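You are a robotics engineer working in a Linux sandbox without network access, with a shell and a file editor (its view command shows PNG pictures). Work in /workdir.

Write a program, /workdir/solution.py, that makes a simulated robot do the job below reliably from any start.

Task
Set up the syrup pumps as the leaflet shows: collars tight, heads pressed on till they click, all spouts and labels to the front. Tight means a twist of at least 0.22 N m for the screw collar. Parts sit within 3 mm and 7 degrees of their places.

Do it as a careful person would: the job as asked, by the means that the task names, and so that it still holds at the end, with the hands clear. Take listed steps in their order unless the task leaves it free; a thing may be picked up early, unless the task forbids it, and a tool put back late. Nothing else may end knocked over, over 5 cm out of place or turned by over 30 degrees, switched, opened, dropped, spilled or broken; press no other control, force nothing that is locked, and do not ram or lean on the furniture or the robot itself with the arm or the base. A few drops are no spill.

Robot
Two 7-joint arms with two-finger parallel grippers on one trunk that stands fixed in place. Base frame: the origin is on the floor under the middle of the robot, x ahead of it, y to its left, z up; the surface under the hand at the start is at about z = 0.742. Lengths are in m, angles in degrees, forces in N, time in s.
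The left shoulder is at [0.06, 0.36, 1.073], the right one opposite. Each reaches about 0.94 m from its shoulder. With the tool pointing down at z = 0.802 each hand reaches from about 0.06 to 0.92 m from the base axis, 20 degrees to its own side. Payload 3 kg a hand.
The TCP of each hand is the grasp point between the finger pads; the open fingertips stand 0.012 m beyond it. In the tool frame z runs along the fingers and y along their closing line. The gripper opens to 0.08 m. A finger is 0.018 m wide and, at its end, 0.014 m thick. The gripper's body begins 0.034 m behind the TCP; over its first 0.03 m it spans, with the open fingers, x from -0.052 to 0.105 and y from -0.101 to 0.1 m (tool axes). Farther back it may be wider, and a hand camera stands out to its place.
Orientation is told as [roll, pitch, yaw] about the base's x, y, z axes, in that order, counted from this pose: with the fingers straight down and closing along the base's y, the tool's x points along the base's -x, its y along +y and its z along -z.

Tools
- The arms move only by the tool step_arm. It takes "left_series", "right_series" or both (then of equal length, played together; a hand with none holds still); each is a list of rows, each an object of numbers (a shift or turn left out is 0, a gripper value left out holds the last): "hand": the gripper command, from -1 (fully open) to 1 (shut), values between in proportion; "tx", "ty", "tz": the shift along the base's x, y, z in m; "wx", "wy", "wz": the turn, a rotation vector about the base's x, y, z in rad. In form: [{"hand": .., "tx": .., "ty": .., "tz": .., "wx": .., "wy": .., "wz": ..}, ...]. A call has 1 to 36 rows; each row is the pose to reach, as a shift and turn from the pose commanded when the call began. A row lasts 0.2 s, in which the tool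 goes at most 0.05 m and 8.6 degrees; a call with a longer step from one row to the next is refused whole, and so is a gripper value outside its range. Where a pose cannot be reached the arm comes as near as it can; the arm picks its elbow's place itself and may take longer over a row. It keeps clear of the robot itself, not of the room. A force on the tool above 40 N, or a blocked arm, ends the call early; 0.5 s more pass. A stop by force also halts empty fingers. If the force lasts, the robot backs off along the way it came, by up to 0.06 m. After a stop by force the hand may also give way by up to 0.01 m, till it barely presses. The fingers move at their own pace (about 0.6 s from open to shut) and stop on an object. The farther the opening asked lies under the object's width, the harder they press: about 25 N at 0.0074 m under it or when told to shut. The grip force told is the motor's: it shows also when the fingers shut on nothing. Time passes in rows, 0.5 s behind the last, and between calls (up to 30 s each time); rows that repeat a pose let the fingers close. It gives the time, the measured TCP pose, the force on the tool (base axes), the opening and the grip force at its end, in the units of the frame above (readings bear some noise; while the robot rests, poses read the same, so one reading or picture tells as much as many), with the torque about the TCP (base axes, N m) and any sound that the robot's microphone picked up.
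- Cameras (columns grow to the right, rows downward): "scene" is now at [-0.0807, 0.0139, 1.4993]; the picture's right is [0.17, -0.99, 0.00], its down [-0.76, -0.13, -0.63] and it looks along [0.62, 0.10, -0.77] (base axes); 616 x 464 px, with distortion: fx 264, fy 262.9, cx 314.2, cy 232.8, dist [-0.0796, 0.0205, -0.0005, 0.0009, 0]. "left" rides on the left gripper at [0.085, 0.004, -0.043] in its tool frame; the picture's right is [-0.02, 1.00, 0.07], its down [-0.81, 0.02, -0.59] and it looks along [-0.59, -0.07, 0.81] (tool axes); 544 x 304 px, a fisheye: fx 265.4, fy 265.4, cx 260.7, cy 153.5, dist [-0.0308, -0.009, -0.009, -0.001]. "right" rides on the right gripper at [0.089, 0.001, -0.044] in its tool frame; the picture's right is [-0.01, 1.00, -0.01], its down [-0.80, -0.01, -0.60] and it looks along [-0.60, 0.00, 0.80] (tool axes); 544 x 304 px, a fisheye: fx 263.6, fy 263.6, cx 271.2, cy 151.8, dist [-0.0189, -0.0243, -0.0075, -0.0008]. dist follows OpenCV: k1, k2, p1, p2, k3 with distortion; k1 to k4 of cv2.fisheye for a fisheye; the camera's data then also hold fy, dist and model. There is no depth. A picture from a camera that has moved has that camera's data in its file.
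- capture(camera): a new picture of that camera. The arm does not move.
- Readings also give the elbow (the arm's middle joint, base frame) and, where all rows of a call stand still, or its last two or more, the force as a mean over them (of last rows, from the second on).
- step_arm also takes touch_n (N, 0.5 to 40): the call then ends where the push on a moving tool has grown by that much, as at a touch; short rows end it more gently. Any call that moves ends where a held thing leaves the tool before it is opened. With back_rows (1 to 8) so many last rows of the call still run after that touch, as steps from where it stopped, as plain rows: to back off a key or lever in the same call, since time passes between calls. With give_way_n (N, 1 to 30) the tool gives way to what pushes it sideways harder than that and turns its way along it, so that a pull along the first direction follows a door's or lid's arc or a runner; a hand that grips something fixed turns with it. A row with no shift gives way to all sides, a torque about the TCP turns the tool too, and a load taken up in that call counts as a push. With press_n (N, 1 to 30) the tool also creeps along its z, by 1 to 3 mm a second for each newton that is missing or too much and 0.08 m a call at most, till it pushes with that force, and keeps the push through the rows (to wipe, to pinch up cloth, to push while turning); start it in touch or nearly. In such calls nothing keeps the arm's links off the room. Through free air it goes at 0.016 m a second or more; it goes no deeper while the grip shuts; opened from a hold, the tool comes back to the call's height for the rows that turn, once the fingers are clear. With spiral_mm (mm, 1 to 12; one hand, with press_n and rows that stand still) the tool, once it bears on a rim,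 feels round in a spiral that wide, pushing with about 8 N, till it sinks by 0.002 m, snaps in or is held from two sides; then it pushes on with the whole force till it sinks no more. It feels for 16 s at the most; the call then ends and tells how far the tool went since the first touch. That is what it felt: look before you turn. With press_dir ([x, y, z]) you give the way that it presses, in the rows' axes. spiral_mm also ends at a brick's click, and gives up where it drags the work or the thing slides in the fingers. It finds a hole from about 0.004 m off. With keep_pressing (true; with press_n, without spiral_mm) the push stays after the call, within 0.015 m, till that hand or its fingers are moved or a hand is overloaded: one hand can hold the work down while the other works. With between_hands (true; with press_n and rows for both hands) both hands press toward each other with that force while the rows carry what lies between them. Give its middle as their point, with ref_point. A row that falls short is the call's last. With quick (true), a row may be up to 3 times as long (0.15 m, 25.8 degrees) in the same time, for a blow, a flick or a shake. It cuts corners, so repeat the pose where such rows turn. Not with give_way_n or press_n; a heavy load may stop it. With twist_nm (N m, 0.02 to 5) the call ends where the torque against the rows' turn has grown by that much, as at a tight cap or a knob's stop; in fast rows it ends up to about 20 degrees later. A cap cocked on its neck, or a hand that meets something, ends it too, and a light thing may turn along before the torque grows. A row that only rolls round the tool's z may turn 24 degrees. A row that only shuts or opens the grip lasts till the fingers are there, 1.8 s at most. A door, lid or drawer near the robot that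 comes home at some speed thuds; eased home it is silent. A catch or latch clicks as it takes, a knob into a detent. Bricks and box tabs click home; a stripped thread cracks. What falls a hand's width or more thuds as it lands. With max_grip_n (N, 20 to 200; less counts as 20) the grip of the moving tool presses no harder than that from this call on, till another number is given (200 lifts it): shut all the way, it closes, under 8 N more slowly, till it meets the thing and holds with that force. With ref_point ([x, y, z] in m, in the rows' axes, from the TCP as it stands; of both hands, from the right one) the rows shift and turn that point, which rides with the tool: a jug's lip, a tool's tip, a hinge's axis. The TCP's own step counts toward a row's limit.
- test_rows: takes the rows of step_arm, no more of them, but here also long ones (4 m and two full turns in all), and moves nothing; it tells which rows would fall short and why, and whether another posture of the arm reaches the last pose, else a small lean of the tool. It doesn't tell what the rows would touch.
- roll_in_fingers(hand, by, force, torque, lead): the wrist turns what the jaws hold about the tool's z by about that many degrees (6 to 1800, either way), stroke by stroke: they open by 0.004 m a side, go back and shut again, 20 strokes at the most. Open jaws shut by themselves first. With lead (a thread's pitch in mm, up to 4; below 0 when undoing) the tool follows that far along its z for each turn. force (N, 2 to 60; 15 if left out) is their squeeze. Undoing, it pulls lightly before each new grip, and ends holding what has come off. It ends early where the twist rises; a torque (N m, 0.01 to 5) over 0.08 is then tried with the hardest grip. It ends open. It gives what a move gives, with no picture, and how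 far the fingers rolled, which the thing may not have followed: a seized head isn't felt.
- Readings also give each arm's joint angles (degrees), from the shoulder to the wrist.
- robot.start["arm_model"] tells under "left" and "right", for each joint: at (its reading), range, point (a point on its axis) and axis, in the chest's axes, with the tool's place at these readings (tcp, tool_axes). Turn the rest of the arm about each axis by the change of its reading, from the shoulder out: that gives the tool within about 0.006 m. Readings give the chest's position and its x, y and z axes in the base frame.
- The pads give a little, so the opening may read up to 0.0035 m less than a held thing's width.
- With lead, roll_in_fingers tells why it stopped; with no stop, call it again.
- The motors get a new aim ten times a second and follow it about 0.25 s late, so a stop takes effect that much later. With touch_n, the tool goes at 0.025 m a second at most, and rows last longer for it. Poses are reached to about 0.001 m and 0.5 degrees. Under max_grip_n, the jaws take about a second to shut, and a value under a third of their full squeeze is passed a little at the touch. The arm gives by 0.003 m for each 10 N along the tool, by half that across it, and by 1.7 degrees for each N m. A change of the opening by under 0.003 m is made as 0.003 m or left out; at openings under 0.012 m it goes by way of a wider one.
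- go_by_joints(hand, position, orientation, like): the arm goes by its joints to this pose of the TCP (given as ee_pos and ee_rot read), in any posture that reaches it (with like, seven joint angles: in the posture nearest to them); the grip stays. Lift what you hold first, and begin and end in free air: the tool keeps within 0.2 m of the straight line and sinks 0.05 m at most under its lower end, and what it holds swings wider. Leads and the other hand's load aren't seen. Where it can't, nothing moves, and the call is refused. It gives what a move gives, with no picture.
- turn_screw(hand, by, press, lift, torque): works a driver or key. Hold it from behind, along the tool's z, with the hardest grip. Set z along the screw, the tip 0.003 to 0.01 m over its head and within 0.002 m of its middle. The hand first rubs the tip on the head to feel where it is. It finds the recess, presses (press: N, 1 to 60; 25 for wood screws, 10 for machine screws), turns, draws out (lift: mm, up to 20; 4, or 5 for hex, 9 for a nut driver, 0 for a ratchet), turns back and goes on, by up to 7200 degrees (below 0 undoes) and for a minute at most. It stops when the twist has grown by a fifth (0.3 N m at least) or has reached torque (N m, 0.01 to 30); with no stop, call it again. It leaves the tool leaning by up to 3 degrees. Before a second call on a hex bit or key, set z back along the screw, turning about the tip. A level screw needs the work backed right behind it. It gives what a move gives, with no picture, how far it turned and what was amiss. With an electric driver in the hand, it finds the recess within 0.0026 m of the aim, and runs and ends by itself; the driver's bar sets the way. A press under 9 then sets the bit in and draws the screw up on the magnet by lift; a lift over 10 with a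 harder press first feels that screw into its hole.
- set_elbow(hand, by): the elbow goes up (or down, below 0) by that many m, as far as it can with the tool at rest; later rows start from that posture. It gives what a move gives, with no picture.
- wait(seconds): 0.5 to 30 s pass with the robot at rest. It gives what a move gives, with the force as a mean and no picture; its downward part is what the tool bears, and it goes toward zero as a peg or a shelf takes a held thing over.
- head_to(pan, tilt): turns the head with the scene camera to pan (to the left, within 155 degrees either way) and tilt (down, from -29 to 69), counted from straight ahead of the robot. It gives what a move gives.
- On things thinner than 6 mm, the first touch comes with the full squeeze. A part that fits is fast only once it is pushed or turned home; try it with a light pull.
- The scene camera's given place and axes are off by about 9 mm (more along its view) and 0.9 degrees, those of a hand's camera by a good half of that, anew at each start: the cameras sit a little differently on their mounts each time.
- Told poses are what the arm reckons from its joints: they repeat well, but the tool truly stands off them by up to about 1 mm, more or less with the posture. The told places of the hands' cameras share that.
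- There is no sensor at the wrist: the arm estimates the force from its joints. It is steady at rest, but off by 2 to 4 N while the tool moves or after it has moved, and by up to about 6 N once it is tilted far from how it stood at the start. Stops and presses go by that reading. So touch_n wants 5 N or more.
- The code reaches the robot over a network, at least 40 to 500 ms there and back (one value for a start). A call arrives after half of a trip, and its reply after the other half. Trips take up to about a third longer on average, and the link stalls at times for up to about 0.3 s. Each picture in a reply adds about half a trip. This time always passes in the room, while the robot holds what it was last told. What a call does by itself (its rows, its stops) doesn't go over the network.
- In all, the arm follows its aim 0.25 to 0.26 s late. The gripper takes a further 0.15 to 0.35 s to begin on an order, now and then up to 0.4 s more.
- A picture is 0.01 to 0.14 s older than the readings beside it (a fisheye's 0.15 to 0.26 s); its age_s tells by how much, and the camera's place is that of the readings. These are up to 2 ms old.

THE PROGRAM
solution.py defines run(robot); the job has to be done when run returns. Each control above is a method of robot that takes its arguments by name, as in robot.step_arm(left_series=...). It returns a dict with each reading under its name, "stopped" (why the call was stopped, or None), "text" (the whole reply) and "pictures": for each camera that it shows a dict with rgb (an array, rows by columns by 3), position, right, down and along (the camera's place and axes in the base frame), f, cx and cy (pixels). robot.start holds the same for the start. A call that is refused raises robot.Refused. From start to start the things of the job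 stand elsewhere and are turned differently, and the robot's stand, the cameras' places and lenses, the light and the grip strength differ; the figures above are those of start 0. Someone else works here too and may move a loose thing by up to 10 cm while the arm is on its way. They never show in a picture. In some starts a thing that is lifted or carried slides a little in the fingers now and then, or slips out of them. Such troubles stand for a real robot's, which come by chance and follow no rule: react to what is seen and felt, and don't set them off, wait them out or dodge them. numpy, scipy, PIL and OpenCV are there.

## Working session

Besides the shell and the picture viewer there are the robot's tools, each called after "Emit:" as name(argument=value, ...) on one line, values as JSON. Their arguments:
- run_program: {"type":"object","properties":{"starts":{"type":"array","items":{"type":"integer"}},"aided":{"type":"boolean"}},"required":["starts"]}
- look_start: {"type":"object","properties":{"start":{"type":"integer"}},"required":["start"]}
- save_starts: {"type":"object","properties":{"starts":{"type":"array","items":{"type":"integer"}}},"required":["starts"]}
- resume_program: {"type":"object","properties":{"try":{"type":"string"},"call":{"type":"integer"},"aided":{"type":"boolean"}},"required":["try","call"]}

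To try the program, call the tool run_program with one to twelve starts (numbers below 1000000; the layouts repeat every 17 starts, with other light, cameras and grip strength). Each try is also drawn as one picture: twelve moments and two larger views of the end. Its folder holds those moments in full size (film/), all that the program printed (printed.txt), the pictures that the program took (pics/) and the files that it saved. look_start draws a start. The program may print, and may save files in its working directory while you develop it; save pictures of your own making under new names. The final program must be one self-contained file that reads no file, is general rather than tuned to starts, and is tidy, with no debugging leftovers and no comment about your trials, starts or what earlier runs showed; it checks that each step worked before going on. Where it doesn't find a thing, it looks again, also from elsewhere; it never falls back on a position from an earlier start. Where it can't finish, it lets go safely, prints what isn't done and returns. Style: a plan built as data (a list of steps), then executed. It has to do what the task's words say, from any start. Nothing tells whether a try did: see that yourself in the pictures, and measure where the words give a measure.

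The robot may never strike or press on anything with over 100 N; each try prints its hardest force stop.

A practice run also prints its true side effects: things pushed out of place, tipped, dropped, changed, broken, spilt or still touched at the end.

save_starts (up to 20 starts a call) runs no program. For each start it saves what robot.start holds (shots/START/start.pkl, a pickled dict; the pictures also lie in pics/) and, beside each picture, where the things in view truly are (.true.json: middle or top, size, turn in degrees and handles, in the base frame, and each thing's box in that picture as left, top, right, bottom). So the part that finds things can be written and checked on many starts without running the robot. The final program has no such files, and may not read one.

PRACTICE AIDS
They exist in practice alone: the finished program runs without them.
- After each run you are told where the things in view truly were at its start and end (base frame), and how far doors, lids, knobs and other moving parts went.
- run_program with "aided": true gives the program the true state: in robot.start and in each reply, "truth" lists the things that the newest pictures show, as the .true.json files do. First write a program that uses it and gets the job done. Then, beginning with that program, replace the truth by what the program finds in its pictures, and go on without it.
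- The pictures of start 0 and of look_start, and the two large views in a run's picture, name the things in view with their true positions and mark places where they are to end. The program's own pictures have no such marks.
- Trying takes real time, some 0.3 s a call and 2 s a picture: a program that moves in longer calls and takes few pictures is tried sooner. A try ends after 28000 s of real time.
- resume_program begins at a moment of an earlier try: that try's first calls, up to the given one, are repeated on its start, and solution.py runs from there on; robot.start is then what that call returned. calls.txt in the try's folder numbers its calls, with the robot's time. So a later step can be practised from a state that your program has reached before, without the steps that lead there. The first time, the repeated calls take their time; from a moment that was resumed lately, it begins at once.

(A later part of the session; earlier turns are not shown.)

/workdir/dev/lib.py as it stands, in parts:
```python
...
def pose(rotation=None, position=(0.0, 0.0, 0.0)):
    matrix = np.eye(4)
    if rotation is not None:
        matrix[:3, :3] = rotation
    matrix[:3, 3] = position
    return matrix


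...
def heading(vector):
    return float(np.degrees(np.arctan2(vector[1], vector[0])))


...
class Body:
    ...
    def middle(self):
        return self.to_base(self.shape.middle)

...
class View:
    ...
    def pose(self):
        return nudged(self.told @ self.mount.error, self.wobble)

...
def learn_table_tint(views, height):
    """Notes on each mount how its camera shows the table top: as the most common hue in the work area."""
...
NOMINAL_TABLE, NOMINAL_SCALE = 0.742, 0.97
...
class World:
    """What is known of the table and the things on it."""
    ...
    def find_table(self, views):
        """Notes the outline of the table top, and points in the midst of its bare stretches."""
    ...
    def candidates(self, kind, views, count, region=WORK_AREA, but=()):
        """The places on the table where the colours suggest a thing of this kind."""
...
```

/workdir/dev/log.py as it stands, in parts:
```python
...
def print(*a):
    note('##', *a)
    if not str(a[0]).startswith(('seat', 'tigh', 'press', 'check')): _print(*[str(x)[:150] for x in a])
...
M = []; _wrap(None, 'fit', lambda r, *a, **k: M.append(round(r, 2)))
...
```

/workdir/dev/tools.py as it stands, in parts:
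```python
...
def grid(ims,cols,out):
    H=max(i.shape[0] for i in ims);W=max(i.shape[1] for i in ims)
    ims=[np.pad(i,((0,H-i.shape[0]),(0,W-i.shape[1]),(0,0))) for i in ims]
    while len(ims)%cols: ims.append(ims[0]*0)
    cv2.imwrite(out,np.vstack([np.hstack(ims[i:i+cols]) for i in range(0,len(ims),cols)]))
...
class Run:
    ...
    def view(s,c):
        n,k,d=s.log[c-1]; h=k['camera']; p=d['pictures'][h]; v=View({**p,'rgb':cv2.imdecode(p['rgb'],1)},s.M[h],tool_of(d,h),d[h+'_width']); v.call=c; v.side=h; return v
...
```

Emit:
run_program(starts=[68,69,70,71,72,73,74,75,76,77], aided=true)

```text
start 68: the program ran to its end; ended at 1828 s after 863 calls; force stops 0; side effects: none; picture: runs/038_start68/film.png
truly, at the start (base frame, m): drip trough middle [0.466, 0.083, 0.751], turned -119.0 degrees; maple plate middle [0.507, -0.333, 0.766], turned 76.0 degrees; maple bottle middle [0.527, 0.37, 0.801], turned -88.0 degrees; pump stem middle [0.644, -0.171, 0.826], turned 5.0 degrees; berry plate middle [0.526, -0.257, 0.766], turned -104.0 degrees; berry bottle middle [0.514, 0.239, 0.801], turned -85.0 degrees; pump stem middle [0.627, -0.227, 0.826], turned -154.0 degrees; honey plate middle [0.546, -0.181, 0.766], turned -104.0 degrees; honey bottle middle [0.623, 0.523, 0.801], turned -78.0 degrees; pump stem middle [0.61, -0.283, 0.826], turned 8.0 degrees; screw collar middle [0.458, -0.074, 0.752], turned -87.0 degrees; pump head middle [0.688, 0.386, 0.767], turned -88.0 degrees; screw collar middle [0.399, -0.149, 0.752], turned -126.0 degrees; pump head middle [0.673, 0.308, 0.767], turned -94.0 degrees; screw collar middle [0.433, -0.249, 0.752], turned 97.0 degrees; pump head middle [0.718, 0.191, 0.755], turned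 97.0 degrees
truly, at the end (base frame, m): drip trough middle [0.558, 0.042, 0.758], turned -99.0 degrees; maple plate middle [0.612, 0.116, 0.767], turned -99.0 degrees; maple bottle middle [0.663, 0.109, 0.808], turned -100.0 degrees; pump stem middle [0.636, -0.056, 0.836], turned 16.0 degrees; berry plate middle [0.598, 0.035, 0.767], turned -99.0 degrees; berry bottle middle [0.649, 0.026, 0.808], turned -99.0 degrees; pump stem middle [0.65, 0.026, 0.836], turned -145.0 degrees; honey plate middle [0.585, -0.049, 0.767], turned -99.0 degrees; honey bottle middle [0.636, -0.056, 0.808], turned -100.0 degrees; pump stem middle [0.662, 0.109, 0.836], turned -18.0 degrees; screw collar middle [0.636, -0.056, 0.865], turned -171.0 degrees; pump head middle [0.619, 0.031, 0.916], turned -99.0 degrees; screw collar middle [0.663, 0.109, 0.865], turned 175.0 degrees; pump head middle [0.63, 0.114, 0.916], turned -99.0 degrees; screw collar middle [0.649, 0.026, 0.865], turned 37.0 degrees; pump head middle [0.604, -0.052, 0.916], turned -99.0 degrees
All steps are done.

start 69: the program ran to its end; ended at 2532 s after 1083 calls; force stops 0; side effects: none; picture: runs/038_start69/film.png
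truly, at the start (base frame, m): drip trough middle [0.554, 0.156, 0.754], turned 100.0 degrees; maple plate middle [0.64, -0.046, 0.768], turned 83.0 degrees; maple bottle middle [0.569, 0.35, 0.802], turned -22.0 degrees; pump stem middle [0.89, -0.058, 0.826], turned -59.0 degrees; berry plate middle [0.631, -0.114, 0.768], turned 83.0 degrees; berry bottle middle [0.656, 0.63, 0.802], turned 116.0 degrees; pump stem middle [0.865, -0.108, 0.826], turned -149.0 degrees; honey plate middle [0.622, -0.187, 0.768], turned 81.0 degrees; honey bottle middle [0.533, 0.597, 0.802], turned 30.0 degrees; pump stem middle [0.84, -0.159, 0.826], turned 2.0 degrees; screw collar middle [0.565, -0.014, 0.755], turned -90.0 degrees; pump head middle [0.7, 0.538, 0.77], turned -112.0 degrees; screw collar middle [0.55, -0.085, 0.755], turned -101.0 degrees; pump head middle [0.665, 0.476, 0.77], turned -114.0 degrees; screw collar middle [0.563, -0.146, 0.755], turned -79.0 degrees; pump head middle [0.799, 0.324, 0.757], turned 31.0 degrees
truly, at the end (base frame, m): drip trough middle [0.647, 0.182, 0.76], turned 93.0 degrees; maple plate middle [0.684, 0.263, 0.769], turned -87.0 degrees; maple bottle middle [0.734, 0.266, 0.808], turned -87.0 degrees; pump stem middle [0.742, 0.104, 0.836], turned -61.0 degrees; berry plate middle [0.687, 0.182, 0.769], turned -88.0 degrees; berry bottle middle [0.738, 0.185, 0.808], turned -87.0 degrees; pump stem middle [0.738, 0.185, 0.836], turned -125.0 degrees; honey plate middle [0.692, 0.101, 0.769], turned -87.0 degrees; honey bottle middle [0.742, 0.104, 0.808], turned -88.0 degrees; pump stem middle [0.734, 0.266, 0.836], turned 67.0 degrees; screw collar middle [0.742, 0.104, 0.864], turned -42.0 degrees; pump head middle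 [0.707, 0.183, 0.913], turned -87.0 degrees; screw collar middle [0.734, 0.266, 0.864], turned -4.0 degrees; pump head middle [0.703, 0.264, 0.913], turned -87.0 degrees; screw collar middle [0.738, 0.185, 0.864], turned -45.0 degrees; pump head middle [0.711, 0.102, 0.913], turned -87.0 degrees
All steps are done.

start 70: the program ran to its end; ended at 2154 s after 905 calls; force stops 0; side effects: none; picture: runs/038_start70/film.png
truly, at the start (base frame, m): drip trough middle [0.429, 0.032, 0.756], turned 100.0 degrees; maple plate middle [0.555, -0.253, 0.771], turned 101.0 degrees; maple bottle middle [0.338, 0.355, 0.808], turned -158.0 degrees; pump stem middle [0.778, -0.068, 0.833], turned -157.0 degrees; berry plate middle [0.568, -0.322, 0.771], turned -79.0 degrees; berry bottle middle [0.415, 0.232, 0.808], turned 152.0 degrees; pump stem middle [0.76, -0.126, 0.833], turned 141.0 degrees; honey plate middle [0.54, -0.174, 0.771], turned -79.0 degrees; honey bottle middle [0.347, 0.174, 0.808], turned -64.0 degrees; pump stem middle [0.742, -0.183, 0.833], turned -118.0 degrees; screw collar middle [0.453, -0.117, 0.757], turned -179.0 degrees; pump head middle [0.568, 0.465, 0.76], turned -127.0 degrees; screw collar middle [0.408, -0.2, 0.757], turned -125.0 degrees; pump head middle [0.628, 0.368, 0.771], turned 63.0 degrees; screw collar middle [0.429, -0.391, 0.757], turned 106.0 degrees; pump head middle [0.54, 0.309, 0.771], turned -119.0 degrees
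truly, at the end (base frame, m): drip trough middle [0.494, 0.055, 0.763], turned 98.0 degrees; maple plate middle [0.525, 0.146, 0.772], turned -83.0 degrees; maple bottle middle [0.578, 0.153, 0.815], turned -82.0 degrees; pump stem middle [0.601, -0.019, 0.844], turned -129.0 degrees; berry plate middle [0.537, 0.061, 0.772], turned -82.0 degrees; berry bottle middle [0.59, 0.067, 0.815], turned -82.0 degrees; pump stem middle [0.591, 0.067, 0.844], turned 165.0 degrees; honey plate middle [0.549, -0.025, 0.772], turned -82.0 degrees; honey bottle middle [0.601, -0.018, 0.815], turned -82.0 degrees; pump stem middle [0.578, 0.153, 0.844], turned -94.0 degrees; screw collar middle [0.601, -0.018, 0.874], turned 174.0 degrees; pump head middle [0.558, 0.062, 0.926], turned -82.0 degrees; screw collar middle [0.578, 0.153, 0.874], turned -99.0 degrees; pump head middle [0.568, -0.023, 0.926], turned -83.0 degrees; screw collar middle [0.59, 0.067, 0.874], turned 86.0 degrees; pump head middle [0.545, 0.148, 0.926], turned -82.0 degrees
All steps are done.

start 71: the program ran to its end; ended at 91 s after 44 calls; force stops 0; side effects: none; picture: runs/038_start71/film.png
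truly, at the start (base frame, m): drip trough middle [0.429, 0.115, 0.757], turned 95.0 degrees; maple plate middle [0.544, -0.377, 0.771], turned 72.0 degrees; maple bottle middle [0.551, 0.458, 0.806], turned 97.0 degrees; pump stem middle [0.71, -0.208, 0.83], turned 163.0 degrees; berry plate middle [0.592, -0.23, 0.771], turned 72.0 degrees; berry bottle middle [0.59, 0.227, 0.806], turned 6.0 degrees; pump stem middle [0.715, -0.265, 0.83], turned -77.0 degrees; honey plate middle [0.568, -0.304, 0.771], turned 72.0 degrees; honey bottle middle [0.474, 0.365, 0.806], turned 168.0 degrees; pump stem middle [0.72, -0.323, 0.83], turned 45.0 degrees; screw collar middle [0.455, -0.092, 0.758], turned -71.0 degrees; pump head middle [0.664, 0.335, 0.773], turned -102.0 degrees; screw collar middle [0.452, -0.219, 0.758], turned -62.0 degrees; pump head middle [0.676, 0.28, 0.773], turned -111.0 degrees; screw collar middle [0.45, -0.402, 0.758], turned 106.0 degrees; pump head middle [0.725, 0.155, 0.76], turned 24.0 degrees
truly, at the end (base frame, m): drip trough middle [0.429, 0.115, 0.757], turned 95.0 degrees; maple plate middle [0.544, -0.377, 0.771], turned 72.0 degrees; maple bottle middle [0.551, 0.458, 0.806], turned 97.0 degrees; pump stem middle [0.71, -0.208, 0.83], turned 163.0 degrees; berry plate middle [0.592, -0.23, 0.771], turned 72.0 degrees; berry bottle middle [0.59, 0.227, 0.806], turned 6.0 degrees; pump stem middle [0.715, -0.265, 0.83], turned -77.0 degrees; honey plate middle [0.568, -0.304, 0.771], turned 72.0 degrees; honey bottle middle [0.474, 0.365, 0.806], turned 168.0 degrees; pump stem middle [0.72, -0.323, 0.83], turned 45.0 degrees; screw collar middle [0.455, -0.092, 0.758], turned -71.0 degrees; pump head middle [0.664, 0.335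, 0.773], turned -102.0 degrees; screw collar middle [0.452, -0.219, 0.758], turned -62.0 degrees; pump head middle [0.676, 0.28, 0.773], turned -111.0 degrees; screw collar middle [0.45, -0.402, 0.758], turned 106.0 degrees; pump head middle [0.725, 0.155, 0.76], turned 24.0 degrees
survey: the rack is not in sight
survey: the rack is not in sight
survey: the rack is not in sight
survey: the rack is not in sight
The table could not be surveyed.
Not done: the whole job

start 72: the program ran to its end; ended at 2155 s after 932 calls; force stops 0; side effects: none; picture: runs/038_start72/film.png
truly, at the start (base frame, m): drip trough middle [0.529, 0.153, 0.741], turned -110.0 degrees; maple plate middle [0.477, -0.338, 0.756], turned -112.0 degrees; maple bottle middle [0.434, 0.267, 0.792], turned 75.0 degrees; pump stem middle [0.674, -0.385, 0.817], turned 173.0 degrees; berry plate middle [0.417, -0.486, 0.756], turned -112.0 degrees; berry bottle middle [0.628, 0.36, 0.792], turned -16.0 degrees; pump stem middle [0.632, -0.426, 0.817], turned -154.0 degrees; honey plate middle [0.447, -0.412, 0.756], turned 68.0 degrees; honey bottle middle [0.678, -0.051, 0.792], turned -140.0 degrees; pump stem middle [0.59, -0.468, 0.817], turned 157.0 degrees; screw collar middle [0.374, -0.226, 0.742], turned 51.0 degrees; pump head middle [0.743, 0.248, 0.748], turned 127.0 degrees; screw collar middle [0.324, -0.319, 0.742], turned -76.0 degrees; pump head middle [0.666, 0.189, 0.757], turned -104.0 degrees; screw collar middle [0.294, -0.428, 0.742], turned 179.0 degrees; pump head middle [0.631, 0.126, 0.757], turned -109.0 degrees
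truly, at the end (base frame, m): drip trough middle [0.475, -0.102, 0.748], turned -99.0 degrees; maple plate middle [0.531, -0.025, 0.757], turned -100.0 degrees; maple bottle middle [0.583, -0.033, 0.799], turned -100.0 degrees; pump stem middle [0.555, -0.201, 0.828], turned 174.0 degrees; berry plate middle [0.517, -0.108, 0.757], turned -100.0 degrees; berry bottle middle [0.569, -0.118, 0.799], turned -100.0 degrees; pump stem middle [0.57, -0.118, 0.828], turned -158.0 degrees; honey plate middle [0.503, -0.193, 0.757], turned -99.0 degrees; honey bottle middle [0.555, -0.201, 0.799], turned -99.0 degrees; pump stem middle [0.583, -0.033, 0.828], turned 151.0 degrees; screw collar middle [0.555, -0.201, 0.857], turned -52.0 degrees; pump head middle [0.523, -0.196, 0.909], turned -100.0 degrees; screw collar middle [0.569, -0.118, 0.857], turned -118.0 degrees; pump head middle [0.538, -0.113, 0.909], turned -99.0 degrees; screw collar middle [0.583, -0.033, 0.857], turned 146.0 degrees; pump head middle [0.551, -0.028, 0.909], turned -99.0 degrees
All steps are done.

start 73: the program ran to its end; ended at 1937 s after 887 calls; force stops 0; side effects: none; picture: runs/038_start73/film.png
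truly, at the start (base frame, m): drip trough middle [0.446, 0.147, 0.754], turned 97.0 degrees; maple plate middle [0.541, -0.205, 0.767], turned 56.0 degrees; maple bottle middle [0.445, 0.33, 0.8], turned -117.0 degrees; pump stem middle [0.716, -0.121, 0.823], turned 133.0 degrees; berry plate middle [0.459, -0.325, 0.767], turned 56.0 degrees; berry bottle middle [0.732, 0.183, 0.8], turned 90.0 degrees; pump stem middle [0.695, -0.171, 0.823], turned -164.0 degrees; honey plate middle [0.5, -0.265, 0.767], turned 56.0 degrees; honey bottle middle [0.608, 0.557, 0.8], turned -105.0 degrees; pump stem middle [0.675, -0.221, 0.823], turned -169.0 degrees; screw collar middle [0.44, -0.074, 0.755], turned 7.0 degrees; pump head middle [0.559, 0.35, 0.77], turned -89.0 degrees; screw collar middle [0.391, -0.252, 0.755], turned 73.0 degrees; pump head middle [0.586, 0.303, 0.77], turned -84.0 degrees; screw collar middle [0.357, -0.324, 0.755], turned 114.0 degrees; pump head middle [0.62, 0.22, 0.758], turned 122.0 degrees
truly, at the end (base frame, m): drip trough middle [0.532, 0.06, 0.76], turned 82.0 degrees; maple plate middle [0.58, 0.132, 0.768], turned -98.0 degrees; maple bottle middle [0.627, 0.125, 0.806], turned -98.0 degrees; pump stem middle [0.607, -0.029, 0.832], turned 151.0 degrees; berry plate middle [0.569, 0.054, 0.768], turned -97.0 degrees; berry bottle middle [0.617, 0.048, 0.806], turned -98.0 degrees; pump stem middle [0.617, 0.047, 0.832], turned -153.0 degrees; honey plate middle [0.558, -0.021, 0.768], turned -98.0 degrees; honey bottle middle [0.606, -0.029, 0.806], turned -98.0 degrees; pump stem middle [0.627, 0.125, 0.832], turned -116.0 degrees; screw collar middle [0.606, -0.029, 0.859], turned -95.0 degrees; pump head middle [0.598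, 0.129, 0.906], turned -98.0 degrees; screw collar middle [0.617, 0.048, 0.859], turned -59.0 degrees; pump head middle [0.588, 0.051, 0.906], turned -98.0 degrees; screw collar middle [0.627, 0.125, 0.859], turned 97.0 degrees; pump head middle [0.578, -0.025, 0.906], turned -97.0 degrees
All steps are done.

start 74: the program ran to its end; ended at 2407 s after 1056 calls; force stops 0; side effects: none; picture: runs/038_start74/film.png
truly, at the start (base frame, m): drip trough middle [0.403, 0.048, 0.749], turned -95.0 degrees; maple plate middle [0.44, -0.395, 0.762], turned 91.0 degrees; maple bottle middle [0.513, 0.22, 0.795], turned 96.0 degrees; pump stem middle [0.59, -0.214, 0.818], turned 34.0 degrees; berry plate middle [0.438, -0.25, 0.762], turned 89.0 degrees; berry bottle middle [0.591, 0.343, 0.795], turned 66.0 degrees; pump stem middle [0.582, -0.268, 0.818], turned -126.0 degrees; honey plate middle [0.439, -0.322, 0.762], turned 91.0 degrees; honey bottle middle [0.409, 0.217, 0.795], turned 25.0 degrees; pump stem middle [0.575, -0.321, 0.818], turned -161.0 degrees; screw collar middle [0.365, -0.103, 0.75], turned -126.0 degrees; pump head middle [0.704, 0.406, 0.752], turned -176.0 degrees; screw collar middle [0.365, -0.219, 0.75], turned 29.0 degrees; pump head middle [0.718, 0.298, 0.763], turned 82.0 degrees; screw collar middle [0.351, -0.349, 0.75], turned -124.0 degrees; pump head middle [0.632, 0.168, 0.752], turned -115.0 degrees
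truly, at the end (base frame, m): drip trough middle [0.499, 0.024, 0.755], turned -100.0 degrees; maple plate middle [0.55, 0.094, 0.763], turned -99.0 degrees; maple bottle middle [0.597, 0.085, 0.801], turned -100.0 degrees; pump stem middle [0.57, -0.067, 0.827], turned 61.0 degrees; berry plate middle [0.537, 0.017, 0.763], turned -100.0 degrees; berry bottle middle [0.584, 0.01, 0.801], turned -99.0 degrees; pump stem middle [0.584, 0.011, 0.827], turned -100.0 degrees; honey plate middle [0.524, -0.058, 0.763], turned -100.0 degrees; honey bottle middle [0.57, -0.067, 0.801], turned -98.0 degrees; pump stem middle [0.596, 0.085, 0.827], turned -158.0 degrees; screw collar middle [0.584, 0.01, 0.854], turned -18.0 degrees; pump head middle [0.555, 0.015, 0.9], turned -99.0 degrees; screw collar middle [0.57, -0.067, 0.854], turned 110.0 degrees; pump head middle [0.541, -0.062, 0.9], turned -99.0 degrees; screw collar middle [0.597, 0.085, 0.854], turned 71.0 degrees; pump head middle [0.568, 0.09, 0.9], turned -100.0 degrees
All steps are done.

start 75: the program ran to its end; ended at 2088 s after 938 calls; force stops 0; side effects: none; picture: runs/038_start75/film.png
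truly, at the start (base frame, m): drip trough middle [0.508, -0.015, 0.744], turned -107.0 degrees; maple plate middle [0.583, -0.485, 0.757], turned 107.0 degrees; maple bottle middle [0.773, 0.386, 0.79], turned -158.0 degrees; pump stem middle [0.817, -0.285, 0.812], turned 146.0 degrees; berry plate middle [0.541, -0.348, 0.757], turned 107.0 degrees; berry bottle middle [0.644, 0.105, 0.79], turned 54.0 degrees; pump stem middle [0.783, -0.327, 0.812], turned -55.0 degrees; honey plate middle [0.562, -0.417, 0.757], turned 107.0 degrees; honey bottle middle [0.623, 0.2, 0.79], turned -43.0 degrees; pump stem middle [0.749, -0.368, 0.812], turned 136.0 degrees; screw collar middle [0.492, -0.186, 0.745], turned -87.0 degrees; pump head middle [0.848, 0.208, 0.747], turned 63.0 degrees; screw collar middle [0.453, -0.303, 0.745], turned -144.0 degrees; pump head middle [0.792, 0.125, 0.759], turned -115.0 degrees; screw collar middle [0.395, -0.421, 0.745], turned 50.0 degrees; pump head middle [0.736, 0.076, 0.76], turned -82.0 degrees
truly, at the end (base frame, m): drip trough middle [0.617, -0.091, 0.749], turned -103.0 degrees; maple plate middle [0.67, -0.024, 0.758], turned -102.0 degrees; maple bottle middle [0.716, -0.035, 0.795], turned -103.0 degrees; pump stem middle [0.684, -0.183, 0.821], turned 165.0 degrees; berry plate middle [0.654, -0.098, 0.758], turned -102.0 degrees; berry bottle middle [0.699, -0.109, 0.795], turned -103.0 degrees; pump stem middle [0.699, -0.109, 0.821], turned -32.0 degrees; honey plate middle [0.636, -0.174, 0.758], turned -103.0 degrees; honey bottle middle [0.683, -0.183, 0.795], turned -102.0 degrees; pump stem middle [0.716, -0.034, 0.821], turned 158.0 degrees; screw collar middle [0.683, -0.183, 0.848], turned 40.0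 degrees; pump head middle [0.655, -0.176, 0.894], turned -103.0 degrees; screw collar middle [0.699, -0.109, 0.848], turned -64.0 degrees; pump head middle [0.67, -0.103, 0.894], turned -102.0 degrees; screw collar middle [0.716, -0.035, 0.848], turned 172.0 degrees; pump head middle [0.688, -0.029, 0.894], turned -102.0 degrees
All steps are done.

start 76: the program ran to its end; ended at 2195 s after 1017 calls; force stops 0; side effects: none; picture: runs/038_start76/film.png
truly, at the start (base frame, m): drip trough middle [0.465, 0.091, 0.757], turned 80.0 degrees; maple plate middle [0.57, -0.237, 0.771], turned 98.0 degrees; maple bottle middle [0.515, 0.264, 0.805], turned 30.0 degrees; pump stem middle [0.74, -0.258, 0.827], turned -114.0 degrees; berry plate middle [0.581, -0.31, 0.771], turned -81.0 degrees; berry bottle middle [0.551, 0.461, 0.805], turned 97.0 degrees; pump stem middle [0.71, -0.305, 0.827], turned 148.0 degrees; honey plate middle [0.591, -0.384, 0.771], turned 98.0 degrees; honey bottle middle [0.595, 0.346, 0.805], turned -103.0 degrees; pump stem middle [0.681, -0.352, 0.827], turned -141.0 degrees; screw collar middle [0.48, -0.125, 0.758], turned -49.0 degrees; pump head middle [0.749, 0.425, 0.761], turned 99.0 degrees; screw collar middle [0.492, -0.247, 0.758], turned -47.0 degrees; pump head middle [0.671, 0.316, 0.761], turned -162.0 degrees; screw collar middle [0.478, -0.349, 0.758], turned -39.0 degrees; pump head middle [0.69, 0.157, 0.761], turned 37.0 degrees
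truly, at the end (base frame, m): drip trough middle [0.572, 0.012, 0.763], turned 86.0 degrees; maple plate middle [0.616, 0.088, 0.772], turned -94.0 degrees; maple bottle middle [0.665, 0.085, 0.81], turned -94.0 degrees; pump stem middle [0.655, -0.071, 0.837], turned -95.0 degrees; berry plate middle [0.61, 0.01, 0.772], turned -94.0 degrees; berry bottle middle [0.659, 0.007, 0.81], turned -95.0 degrees; pump stem middle [0.659, 0.007, 0.837], turned 172.0 degrees; honey plate middle [0.606, -0.068, 0.772], turned -94.0 degrees; honey bottle middle [0.654, -0.071, 0.81], turned -94.0 degrees; pump stem middle [0.665, 0.084, 0.837], turned -140.0 degrees; screw collar middle [0.659, 0.007, 0.865], turned 10.0 degrees; pump head middle [0.625, -0.069, 0.912], turned -94.0 degrees; screw collar middle [0.654, -0.071, 0.865], turned 10.0 degrees; pump head middle [0.635, 0.086, 0.912], turned -94.0 degrees; screw collar middle [0.665, 0.085, 0.865], turned 7.0 degrees; pump head middle [0.629, 0.009, 0.912], turned -94.0 degrees
All steps are done.

start 77: the program ran to its end; ended at 3067 s after 1483 calls; force stops 0; side effects: none; picture: runs/038_start77/film.png
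truly, at the start (base frame, m): drip trough middle [0.379, 0.037, 0.744], turned -94.0 degrees; maple plate middle [0.596, -0.214, 0.758], turned -112.0 degrees; maple bottle middle [0.315, 0.352, 0.792], turned -84.0 degrees; pump stem middle [0.791, -0.089, 0.816], turned 114.0 degrees; berry plate middle [0.625, -0.144, 0.758], turned 68.0 degrees; berry bottle middle [0.35, 0.213, 0.792], turned -26.0 degrees; pump stem middle [0.768, -0.141, 0.816], turned 33.0 degrees; honey plate middle [0.567, -0.284, 0.758], turned -112.0 degrees; honey bottle middle [0.45, 0.363, 0.792], turned 106.0 degrees; pump stem middle [0.745, -0.193, 0.816], turned 152.0 degrees; screw collar middle [0.395, -0.129, 0.745], turned -125.0 degrees; pump head middle [0.537, 0.514, 0.747], turned 69.0 degrees; screw collar middle [0.394, -0.225, 0.745], turned 21.0 degrees; pump head middle [0.598, 0.396, 0.759], turned 130.0 degrees; screw collar middle [0.469, -0.373, 0.745], turned -103.0 degrees; pump head middle [0.565, 0.327, 0.753], turned -90.0 degrees
truly, at the end (base frame, m): drip trough middle [0.463, 0.057, 0.75], turned -79.0 degrees; maple plate middle [0.485, 0.145, 0.759], turned -78.0 degrees; maple bottle middle [0.534, 0.155, 0.798], turned -79.0 degrees; pump stem middle [0.568, -0.005, 0.826], turned 146.0 degrees; berry plate middle [0.502, 0.065, 0.759], turned -79.0 degrees; berry bottle middle [0.668, 0.099, 0.762], turned -93.0 degrees; pump stem middle [0.676, 0.073, 0.761], turned -164.0 degrees; honey plate middle [0.517, -0.014, 0.759], turned -78.0 degrees; honey bottle middle [0.567, -0.005, 0.798], turned -79.0 degrees; pump stem middle [0.534, 0.155, 0.826], turned 146.0 degrees; screw collar middle [0.683, 0.045, 0.762], turned -164.0 degrees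; pump head middle [0.504, 0.148, 0.903], turned -78.0 degrees; screw collar middle [0.534, 0.155, 0.854], turned 161.0 degrees; pump head middle [0.538, -0.011, 0.903], turned -79.0 degrees; screw collar middle [0.567, -0.005, 0.854], turned 7.0 degrees; pump head middle [0.408, 0.288, 0.745], turned -3.0 degrees
Not done: seat the head (bay 2); press the head (bay 2); check the berry bottle (bay 2); check the head (bay 2)
```

```bash
cd /workdir; dev/L 038_start71 0 50 150 | head -20; dev/C 038_start71 1 14 60; dev/T 038 | cut -c1-220
```

```text
[10] ## survey: rack is not in sight
[21] ## survey: rack is not in sight
[31] ## survey: rack is not in sight
[41] ## survey: rack is not in sight
[41] ## The table could not be surveyed.
[44] ## Not done: whole job
[44] END cpu 15
1 go_b r 2.2 [ 0.33  -0.36   1.143] [0 0 0] w 0.0801 [0.9, -0.3, -0.4]   
2 go_b l 4.0 [0.478 0.16  1.091] [  0  15 -20] w 0.0801 [1.2, 0.4, -1.9]   
3 capt l None [0.478 0.16  1.091] [  0  15 -20] w 0.0801 [1.2, 0.4, -1.9]   taken
4 go_b l 7.4 [0.435 0.378 1.054] [0 5 0] w 0.0801 [0.7, -1.3, -2.6]   
5 capt l None [0.435 0.378 1.054] [0 5 0] w 0.0801 [0.7, -1.3, -2.6]   taken
6 go_b l 10.1 [0.33  0.36  1.143] [0 0 0] w 0.0801 [0.9, -1.1, -1.8]   
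7 go_b r 13.1 [ 0.503 -0.012  1.103] [ 0 15 20] w 0.0801 [-1.1, -0.5, 0.0]   
8 capt r None [ 0.503 -0.012  1.103] [ 0 15 20] w 0.0801 [-1.1, -0.5, 0.0]   taken
9 go_b r 16.1 [ 0.455 -0.24   1.069] [0 5 0] w 0.0801 [0.5, 1.3, -0.7]   
10 capt r None [ 0.455 -0.24   1.069] [0 5 0] w 0.0801 [0.5, 1.3, -0.7]   taken
11 go_b r 22.1 [ 0.329 -0.36   1.143] [0 0 0] w 0.0801 [-0.1, -0.1, 0.1]   
12 go_b l 25.6 [0.535 0.244 1.088] [  0  15 -20] w 0.0801 [1.4, 0.0, -2.3]   
13 capt l None [0.535 0.244 1.088] [  0  15 -20] w 0.0801 [1.4, 0.0, -2.3]   taken
14 go_b l 28.2 [0.49  0.462 1.049] [0 5 0] w 0.0801 [-0.7, -1.1, -2.1]   
== 038_start68 [863] END cpu 110
== 038_start69 [1083] END cpu 147
[76] confirm False 0.11 moved 0.0 0.0 err -0.2 0.9 -0.5 yaw -0 tilt 0/0
[76] ## seat maple plate (bay 1): plate is no longer where it was
[220] ## seat berry bottle (bay 2): bottle has slipped out of fingers
[246] search_for moved 67.6 90.7 err -0.1 -0.1 -0.2 yaw 1 tilt 90/90
== 038_start70 [905] END cpu 112
[460] confirm False 0.18 moved 0.0 0.0 err 2.0 -0.5 -3.3 yaw 0 tilt 0/0
== 038_start71 [44] END cpu 15
[10] ## survey: rack is not in sight
[21] ## survey: rack is not in sight
[31] ## survey: rack is not in sight
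[41] ## survey: rack is not in sight
[41] ## The table could not be surveyed.
[44] ## Not done: whole job
== 038_start72 [932] END cpu 114
== 038_start73 [887] END cpu 120
== 038_start74 [1056] END cpu 117
[467] confirm False 0.11 moved 0.0 0.0 err -2.6 1.2 -2.5 yaw 0 tilt 0/0
== 038_start75 [938] END cpu 129
[559] confirm False 0.0 moved 0.0 0.0 err -46.1 -55.9 -0.8 yaw -0 tilt 0/0
[559] ## seat collar (bay 3): collar is no longer where it was
[580] remeasure False 0.0 0.0 moved 0.0 0.0 err -46.1 -55.9 -0.8 yaw -0 tilt 0/0
[596] search_for moved 72.5 150.7 err 0.1 0.0 -0.8 yaw -0 tilt 0/0
== 038_start76 [1017] END cpu 130
[344] confirm False 0.01 moved 0.0 0.0 err 51.4 64.5 -0.8 yaw 0 tilt 0/0
[344] ## seat collar (bay 1): collar is no longer where it was
[367] remeasure False 0.01 0.01 moved 0.0 0.0 err 51.4 64.5 -0.8 yaw 0 tilt 0/0
[383] search_for moved 82.1 24.8 err 0.0 0.4 -0.8 yaw -0 tilt 0/0
[611] ## seat collar (bay 3): collar has slipped out of fingers
[641] search_for moved 110.3 44.8 err -0.2 0.5 -0.8 yaw -0 tilt 0/0
== 038_start77 [1483] END cpu 314
[746] confirm False 0.02 moved 0.0 0.0 err -75.9 -58.7 2.6 yaw 2 tilt 0/5
[746] ## seat head (bay 1): head is no longer where it was
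[769] remeasure False 0.01 0.01 moved 0.0 0.0 err -75.9 -58.7 2.6 yaw 2 tilt 0/5
[785] search_for moved 96.4 5.6 err 0.8 -0.4 0.7 yaw 0 tilt 5/5
[844] remeasure False 0.17 0.21 moved 0.0 0.0 err -1.0 -3.8 -9.2 yaw 4 tilt 0/11
[867] search_for moved 139.0 179.7 err 82.4 -23.9 -155.4 yaw 88 tilt 180/0
[883] remeasure False 0.16 0.22 moved 0.0 0.0 err 82.4 -23.9 -155.4 yaw 88 tilt 180/0
[928] search_for moved 220.2 135.8 err 0.5 -0.9 -0.1 yaw -3 tilt 76/74
[1012] ## seat head (bay 2): head does not go into its seat
[1031] remeasure False 0.17 0.17 moved 0.0 0.0 err -1.0 -1.7 -0.5 yaw -0 tilt 0/0
[1039] remeasure False 0.12 0.11 moved 0.0 0.0 err -1.0 -1.7 -0.5 yaw -0 tilt 0/0
[1047] remeasure False 0.16 0.17 moved 0.0 0.0 err -1.0 -1.7 -0.5 yaw -0 tilt 0/0
[1055] remeasure False 0.13 0.11 moved 0.0 0.0 err -1.0 -1.7 -0.5 yaw -0 tilt 0/0
[1055] ## seat head (bay 2): stem is not to be found
[1065] remeasure False 0.16 0.18 moved 0.0 0.0 err -1.0 -1.7 -0.5 yaw -0 tilt 0/0
[1073] remeasure False 0.13 0.1 moved 0.0 0.0 err -1.0 -1.7 -0.5 yaw -0 tilt 0/0
[1081] remeasure False 0.15 0.19 moved 0.0 0.0 err -1.0 -1.7 -0.5 yaw -0 tilt 0/0
[1089] remeasure False 0.12 0.1 moved 0.0 0.0 err -1.0 -1.7 -0.5 yaw -0 tilt 0/0
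[1089] ## seat head (bay 2): stem is not to be found
[1096] confirm False 0.09 moved 0.0 0.0 err 378.5 -18.8 -158.2 yaw -33 tilt 75/0
[1100] remeasure False 0.11 0.11 moved 0.0 0.0 err 378.5 -18.8 -158.2 yaw -33 tilt 75/0
[1116] search_for moved 48.4 104.9 err 336.8 -15.6 -155.4 yaw 180 tilt 180/0
[1124] remeasure False 0.15 0.22 moved 0.0 0.0 err 336.8 -15.6 -155.4 yaw 180 tilt 180/0
[1172] search_for moved 360.7 179.9 err 0.9 -0.2 0.4 yaw 0 tilt 5/4
[1258] remeasure False 0.06 0.07 0.07 moved 0.0 0.0 err -18.0 79.3 -0.5 yaw -0 tilt 0/0
[1266] remeasure False 0.1 0.11 0.11 moved 0.0 0.0 err -18.0 79.3 -0.5 yaw -0 tilt 0/0
[1274] remeasure False 0.06 0.06 0.06 moved 0.0 0.0 err -18.0 79.3 -0.5 yaw -0 tilt 0/0
[1282] remeasure False 0.05 0.07 0.07 moved 0.0 0.0 err -18.0 79.3 -0.5 yaw -0 tilt 0/0
[1282] ## seat head (bay 2): stem is not to be found
[1292] remeasure False 0.05 0.08 0.08 moved 0.0 0.0 err -18.0 79.3 -0.5 yaw -0 tilt 0/0
[1300] remeasure False 0.1 0.1 0.1 moved 0.0 0.0 err -18.0 79.3 -0.5 yaw -0 tilt 0/0
[1308] remeasure False 0.06 0.06 0.06 moved 0.0 0.0 err -18.0 79.3 -0.5 yaw -0 tilt 0/0
[1316] remeasure False 0.05 0.05 0.05 moved 0.0 0.0 err -18.0 79.3 -0.5 yaw -0 tilt 0/0
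[1316] ## seat head (bay 2): stem is not to be found
[1419] remeasure False 0.04 0.06 0.06 moved 0.0 0.0 err -18.0 79.3 -0.5 yaw -0 tilt 0/0
[1427] remeasure False 0.1 0.11 0.11 moved 0.0 0.0 err -18.0 79.3 -0.5 yaw -0 tilt 0/0
[1435] remeasure False 0.06 0.07 0.07 moved 0.0 0.0 err -18.0 79.3 -0.5 yaw -0 tilt 0/0
[1443] remeasure False 0.04 0.06 0.06 moved 0.0 0.0 err -18.0 79.3 -0.5 yaw -0 tilt 0/0
[1443] ## seat head (bay 2): stem is not to be found
[1453] remeasure False 0.04 0.07 0.07 moved 0.0 0.0 err -18.0 79.3 -0.5 yaw -0 tilt 0/0
[1461] remeasure False 0.1 0.1 0.1 moved 0.0 0.0 err -18.0 79.3 -0.5 yaw -0 tilt 0/0
[1469] remeasure False 0.05 0.07 0.07 moved 0.0 0.0 err -18.0 79.3 -0.5 yaw -0 tilt 0/0
[1477] remeasure False 0.06 0.07 0.07 moved 0.0 0.0 err -18.0 79.3 -0.5 yaw -0 tilt 0/0
[1477] ## seat head (bay 2): stem is not to be found
[1483] ## Not done: seat head (bay 2); press head (bay 2); check berry bottle (bay 2); check head (bay 2)
```

```bash
cd /workdir && cat src/25_colour.py src/35_search.py; python3 dev/v.py -1,544,304,2 038_start71:3,5,8,10 2>&1 | tail -3
```

```text
def colour_logs(rgb):
    """Redness, yellowness and brightness; a camera's cast and the light only add to these."""
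    logs = np.log(rgb + 6)
    return np.stack([logs[..., 0] - logs[..., 1], logs[..., 1] - logs[..., 2], logs.max(-1)], -1)


def rises(values, low, high):
    """0 at low, 1 at high."""
    return np.clip((values - low) / (high - low), 0, 1)


def learn_table_tint(views, height):
    """Notes on each mount how its camera shows the table top: as the most common hue in the work area."""
    area = np.stack(np.meshgrid(np.linspace(0.4, 0.8, 40), np.linspace(-0.4, 0.6, 100), [height]), -1).reshape(-1, 3)
    for mount in {view.mount for view in views}:
        samples = [view.sample(view.image, pixels[inside])
                   for view in views if view.mount is mount for pixels, inside in [view.project(area)]]
        logs = colour_logs(np.vstack(samples))
        hues = logs * (1, 1, 0.1)
        mount.table_tint = logs[::10][KDTree(hues).query_ball_point(hues[::10], 0.07, return_length=True).argmax()]
        for reach in (0.07, 0.05):
            alike = np.linalg.norm((logs - mount.table_tint)[:, :2], axis=1) < reach
            mount.table_tint = np.median(logs[alike], axis=0)


def table_mask(logs):
    """The even stretches of a picture that have the table's colour somewhere; sheen and soft shadows belong to them."""
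    smooth = cv2.GaussianBlur(logs * np.float32([2, 2, 1]), (0, 0), 1.0)
    slope = np.sqrt(sum(np.square(change).sum(-1) for change in np.gradient(smooth, axis=(0, 1))))
    tint = np.linalg.norm(smooth[..., :2], axis=-1) / 2
    stretches = ndimage.label(ndimage.binary_opening((slope < 0.028) & (tint < 0.2), np.ones((3, 3))))[0]
    typical = (tint < 0.05) & (logs[..., 2] > -0.6)
    share = np.bincount(stretches.ravel(), typical.ravel()) / np.bincount(stretches.ravel())
    return (share > 0.2)[stretches] & (stretches > 0)


def colour_maps(view):
    """For each material, how much every pixel looks like it (0 to 1). Colours count from the table's."""
    logs = (colour_logs(view.image) - view.mount.table_tint).astype(np.float32)
    table = table_mask(logs)
    red, yellow, light = np.moveaxis(logs, -1, 0)
    if table.mean() > 0.03:
        light = light - np.percentile(light[table], 60).astype(np.float32)
    warm = red + yellow
    saturation = np.maximum(warm, red + 0.1) - 0.2
    chroma = np.exp(light) * (1 - np.exp(-saturation))
    tinted = rises(warm, 0.04, 0.13)
    vivid = rises(saturation - 0.5 * light, 0.45, 0.8) * rises(chroma, 0.15, 0.3)
    wood = (1 - vivid) * rises(saturation, 0.14, 0.3) * rises(light, -0.7, -0.3)
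    bright = (1 - vivid) * rises(light + 0.55 * tinted, 0.15, 0.55)
    maps = {"vivid": vivid, "wood": wood, "white": bright * rises(saturation, 0.45, 0.2),
            "metal": bright * rises(saturation, 0.6, 0.25),
            "dark": rises(chroma, 0.36, 0.2) * rises(light - tinted, -0.65, -1.3)}
    for name in ("wood", "white"):
        maps[name] = cv2.morphologyEx(maps[name], cv2.MORPH_OPEN, np.ones((3, 3)))
    return {"table": table.astype(np.float32), **{name: likeness * ~table for name, likeness in maps.items()}}


# ---------------------------------------------------------------------------------------------- searching

def colour_volume(views, colour, blockers, grid):
    """How well all the views that see a grid point agree on the colour there."""
    total, weight = np.zeros(grid.shape[:-1], np.float32), np.zeros(grid.shape[:-1], np.float32)
    for view in views:
        pixels, inside = view.project(grid)
        distance = np.linalg.norm(grid[inside] - view.eye, axis=-1)
        maps = np.dstack([np.sqrt(view.colours[colour]), view.depth_map(blockers, colour)])
        likeness, free = view.sample(maps, pixels[inside]).T
        seen = (distance < free) * 0.3 / np.maximum(distance, 0.2)
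        total[inside] += seen * likeness
        weight[inside] += seen
    return (total / (weight + 0.15)) ** 3


def probe_points(body, margin, count=70):
    """Points just inside and well outside the body, for telling its colour from its surroundings."""
    shape = body.shape
    inner, around = (body.to_base(shape.skin + depth * shape.skin_normals) for depth in (-1.5 * MM, margin))
    low, high = inner[:, 2].min() - 2 * MM, inner[:, 2].max() + 2 * MM
    around = around[(around[:, 2] > low) & (around[:, 2] < high)]
    for drop in np.arange(0, high - low, margin):
        around = around[body.distance(around - drop * Z) > 0.7 * margin]
    picker = np.random.default_rng(0)
    return picker.choice(inner, count), picker.choice(around, count)


def search(body, rests, yaws, views, blockers, region, cell):
    """Likely poses of the body with their scores, best first: rest poses, turned and shifted within the region."""
    probes = [probe_points(body.at(rest), max(6 * MM, 1.7 * cell)) for rest in rests]
    everything = np.vstack([points for both in probes for points in both])
    pad = int(np.linalg.norm(everything[:, :2], axis=1).max() / cell) + 2
    floor, storey = everything[:, 2].min(), 1.5 * cell
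    xs, ys = (np.arange(low - pad * cell, high + pad * cell, cell) for low, high in zip(*region))
    zs = np.arange(floor, everything[:, 2].max() + storey, storey)
    grid = np.stack(np.meshgrid(zs, xs, ys, indexing="ij"), -1)[..., [1, 2, 0]].astype(np.float32)
    volume = colour_volume(views, body.colour, blockers, grid)
    width, length = len(xs) - 2 * pad, len(ys) - 2 * pad
    found = []
    for rest, (inner, around) in zip(rests, probes):
        scores = np.zeros((len(yaws), width, length), np.float32)
        for score, yaw in zip(scores, yaws):
            for points, gather in ((inner, np.add), (around, np.subtract)):
                cells = (apply(turn(Z, yaw), points) - floor * Z) / (cell, cell, storey) + (pad, pad, 0)
                for i, j, k in cells.round().astype(int):
                    gather(score, volume[k, i:i + width, j:j + length], out=score)
        best = scores.max(0) / len(inner)
        peaks = np.argwhere((best == ndimage.maximum_filter(best, 9)) & (best > 0.04))
        found += [(best[i, j], shift((xs[i + pad], ys[j + pad], 0)) @ turn(Z, yaws[scores[:, i, j].argmax()]) @ rest)
                  for i, j in peaks]
    return sorted(found, key=lambda entry: -entry[0])


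def tumbled(body, views, blockers, low, high, count=6):
    """Likely poses of a body that may lean in any way within the box: random ones, varied toward its colour."""
    shape, picker, cell = body.shape, np.random.default_rng(0), np.cbrt(np.prod(high - low) / 6e5)
    grid = np.stack(np.meshgrid(*map(np.arange, low, high, [cell] * 3), indexing="ij"), -1).astype(np.float32)
    volume = colour_volume(views, body.colour, blockers, grid) + 1e-6
    likely = volume > 0.02
    volume[likely] *= np.min([other.distance(grid[likely]) for other in blockers], axis=0) > -1 * MM
    centre, some = shape.centre, picker.choice(len(shape.skin), 90)
    probes = body.scale * (shape.skin[some] - centre) + np.multiply.outer((-1.5 * MM, 7 * MM), shape.skin_normals[some])

    def scores(twists):
        turns = Rotation.from_rotvec(twists[..., 3:].reshape(-1, 3)).as_matrix()
        points = probes @ turns.swapaxes(1, 2)[:, None] + twists[..., :3].reshape(-1, 1, 1, 3)
        likeness = ndimage.map_coordinates(volume, np.moveaxis(points - low, -1, 0) / cell, order=1)
        return (likeness.mean(2) @ (1, -0.6)).reshape(twists.shape[:-1])

    odds = volume.ravel().astype(float) ** 2
    twists = np.hstack([picker.choice(grid.reshape(-1, 3), 8000, p=odds / odds.sum()),
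                        Rotation.from_quat(picker.normal(size=(8000, 4))).as_rotvec()])
    twists = twists[np.argsort(-scores(twists))[:80]]
    for spread in np.geomspace(1, 0.1, 14):
        steps = picker.normal(size=(80, 30, 6)) * np.linspace(0, spread, 30)[:, None] * np.repeat((0.012, 0.6), 3)
        twists += steps[np.arange(80), scores(twists[:, None] + steps).argmax(1)]
    chosen = []
    for twist in twists[np.argsort(-scores(twists))]:
        trial = body.at(nudged(pose(), twist) @ shift(-body.scale * centre))
        if len(chosen) < count and not any(map(trial.matches, chosen)):
            chosen.append(trial)
    return chosen


def with_look_alikes(trials):
    """The trials, and the bottles among them also in the turns that colours alone don't tell apart."""
    bottles = [trial for trial in trials if trial.kind == "bottle"]
    return trials + [trial.turned(turned, about=50 * MM * Z) for trial in bottles
                     for turned in ([turn(Z, 30), turn(Z, 60)] if trial.pose[2, 2] > 0.9 else [turn(X, 180)])]


def colour_contrast(body, places, views, others):
    """For each place, how much more the views show the body's colour within it than around it."""
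    probes = body.to_model(np.stack(probe_points(body, 8 * MM)))
    likeness = colour_volume(views, body.colour, others, np.stack([body.at(p).to_base(probes) for p in places]))
    return likeness.mean(2) @ (1, -1)


def nearest_views(views, body, others, count=6):
    points = body.to_base(body.shape.cloud[::len(body.shape.cloud) // 20])
    return sorted(views, key=lambda view: -view.unhidden(points, others).mean()
                  / np.linalg.norm(view.eye - body.middle))[:count]

    W,p,_=r.state(sn[0]); im=overlay(r.view(c),[p],sc,W.known,crop=crop); cv2.putText(im,f'{n[-7:]}:{c}',(4,14),0,.5,(0,255,255)); ims.append(im)
                  ~~^^^
IndexError: list index out of range
```

View /workdir/tmp/a.png

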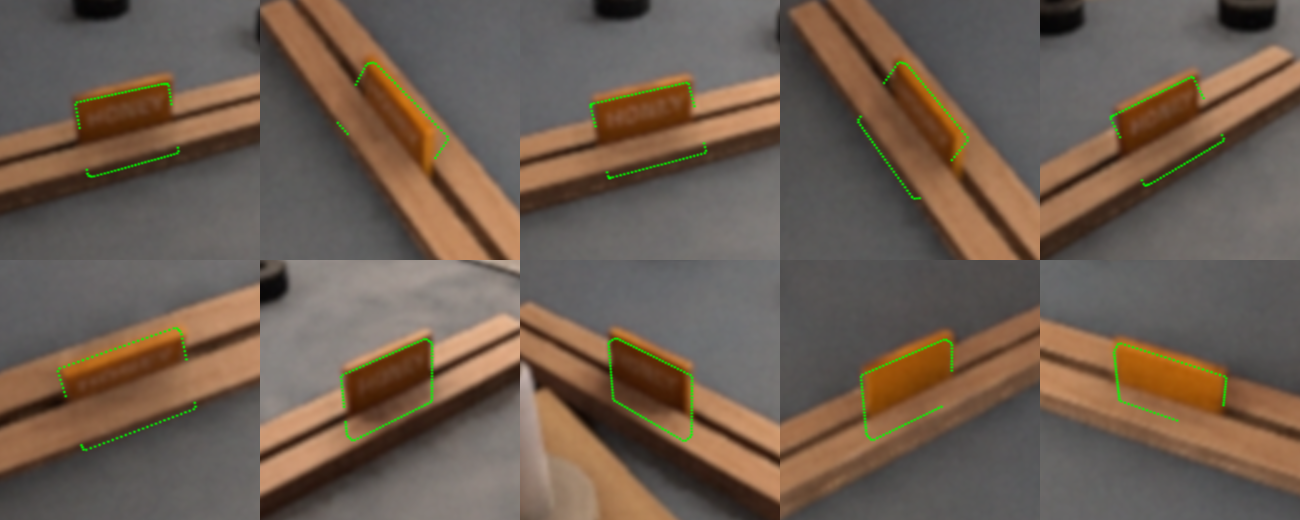

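```bash
cd /workdir && dev/p <<'E'
r=Run('038_start71'); V=[r.view(c) for c in (3,5,8,10)]
learn_table_tint(V,NOMINAL_TABLE); print([m.table_tint for m in r.M.values()])
ims=[]
for v in V:
    c=v.colours; ims+= [np.uint8(v.image)[::-1,::-1], np.uint8(255*np.dstack([c['metal'],c['table']*.5,c['vivid']]))[::-1,::-1]]
grid([np.ascontiguousarray(i) for i in ims],2,'tmp/a.png')
W=World(); W.find_table(V); print(len(W.bare)); print([(b.middle.round(3),round(heading(b.pose[:3,0]))) for b in W.candidates('rack',V,10)])
E
```

```text
[array([-0.04262424, -0.08751941,  4.786048  ], dtype=float32), array([-0.02750659, -0.03807712,  4.78323   ], dtype=float32)]
2233
[(array([1.  , 0.22, 0.76]), 88), (array([0.912, 0.42 , 0.76 ]), -76), (array([0.912, 0.316, 0.76 ]), 4), (array([0.896, 0.156, 0.76 ]), 8), (array([0.952, 0.1  , 0.76 ]), 12), (array([ 0.616, -0.004,  0.76 ]), 0), (array([0.56 , 0.004, 0.76 ]), 4), (array([0.6  , 0.068, 0.76 ]), -80), (array([0.992, 0.02 , 0.76 ]), 80), (array([0.776, 0.348, 0.76 ]), -44)]
```

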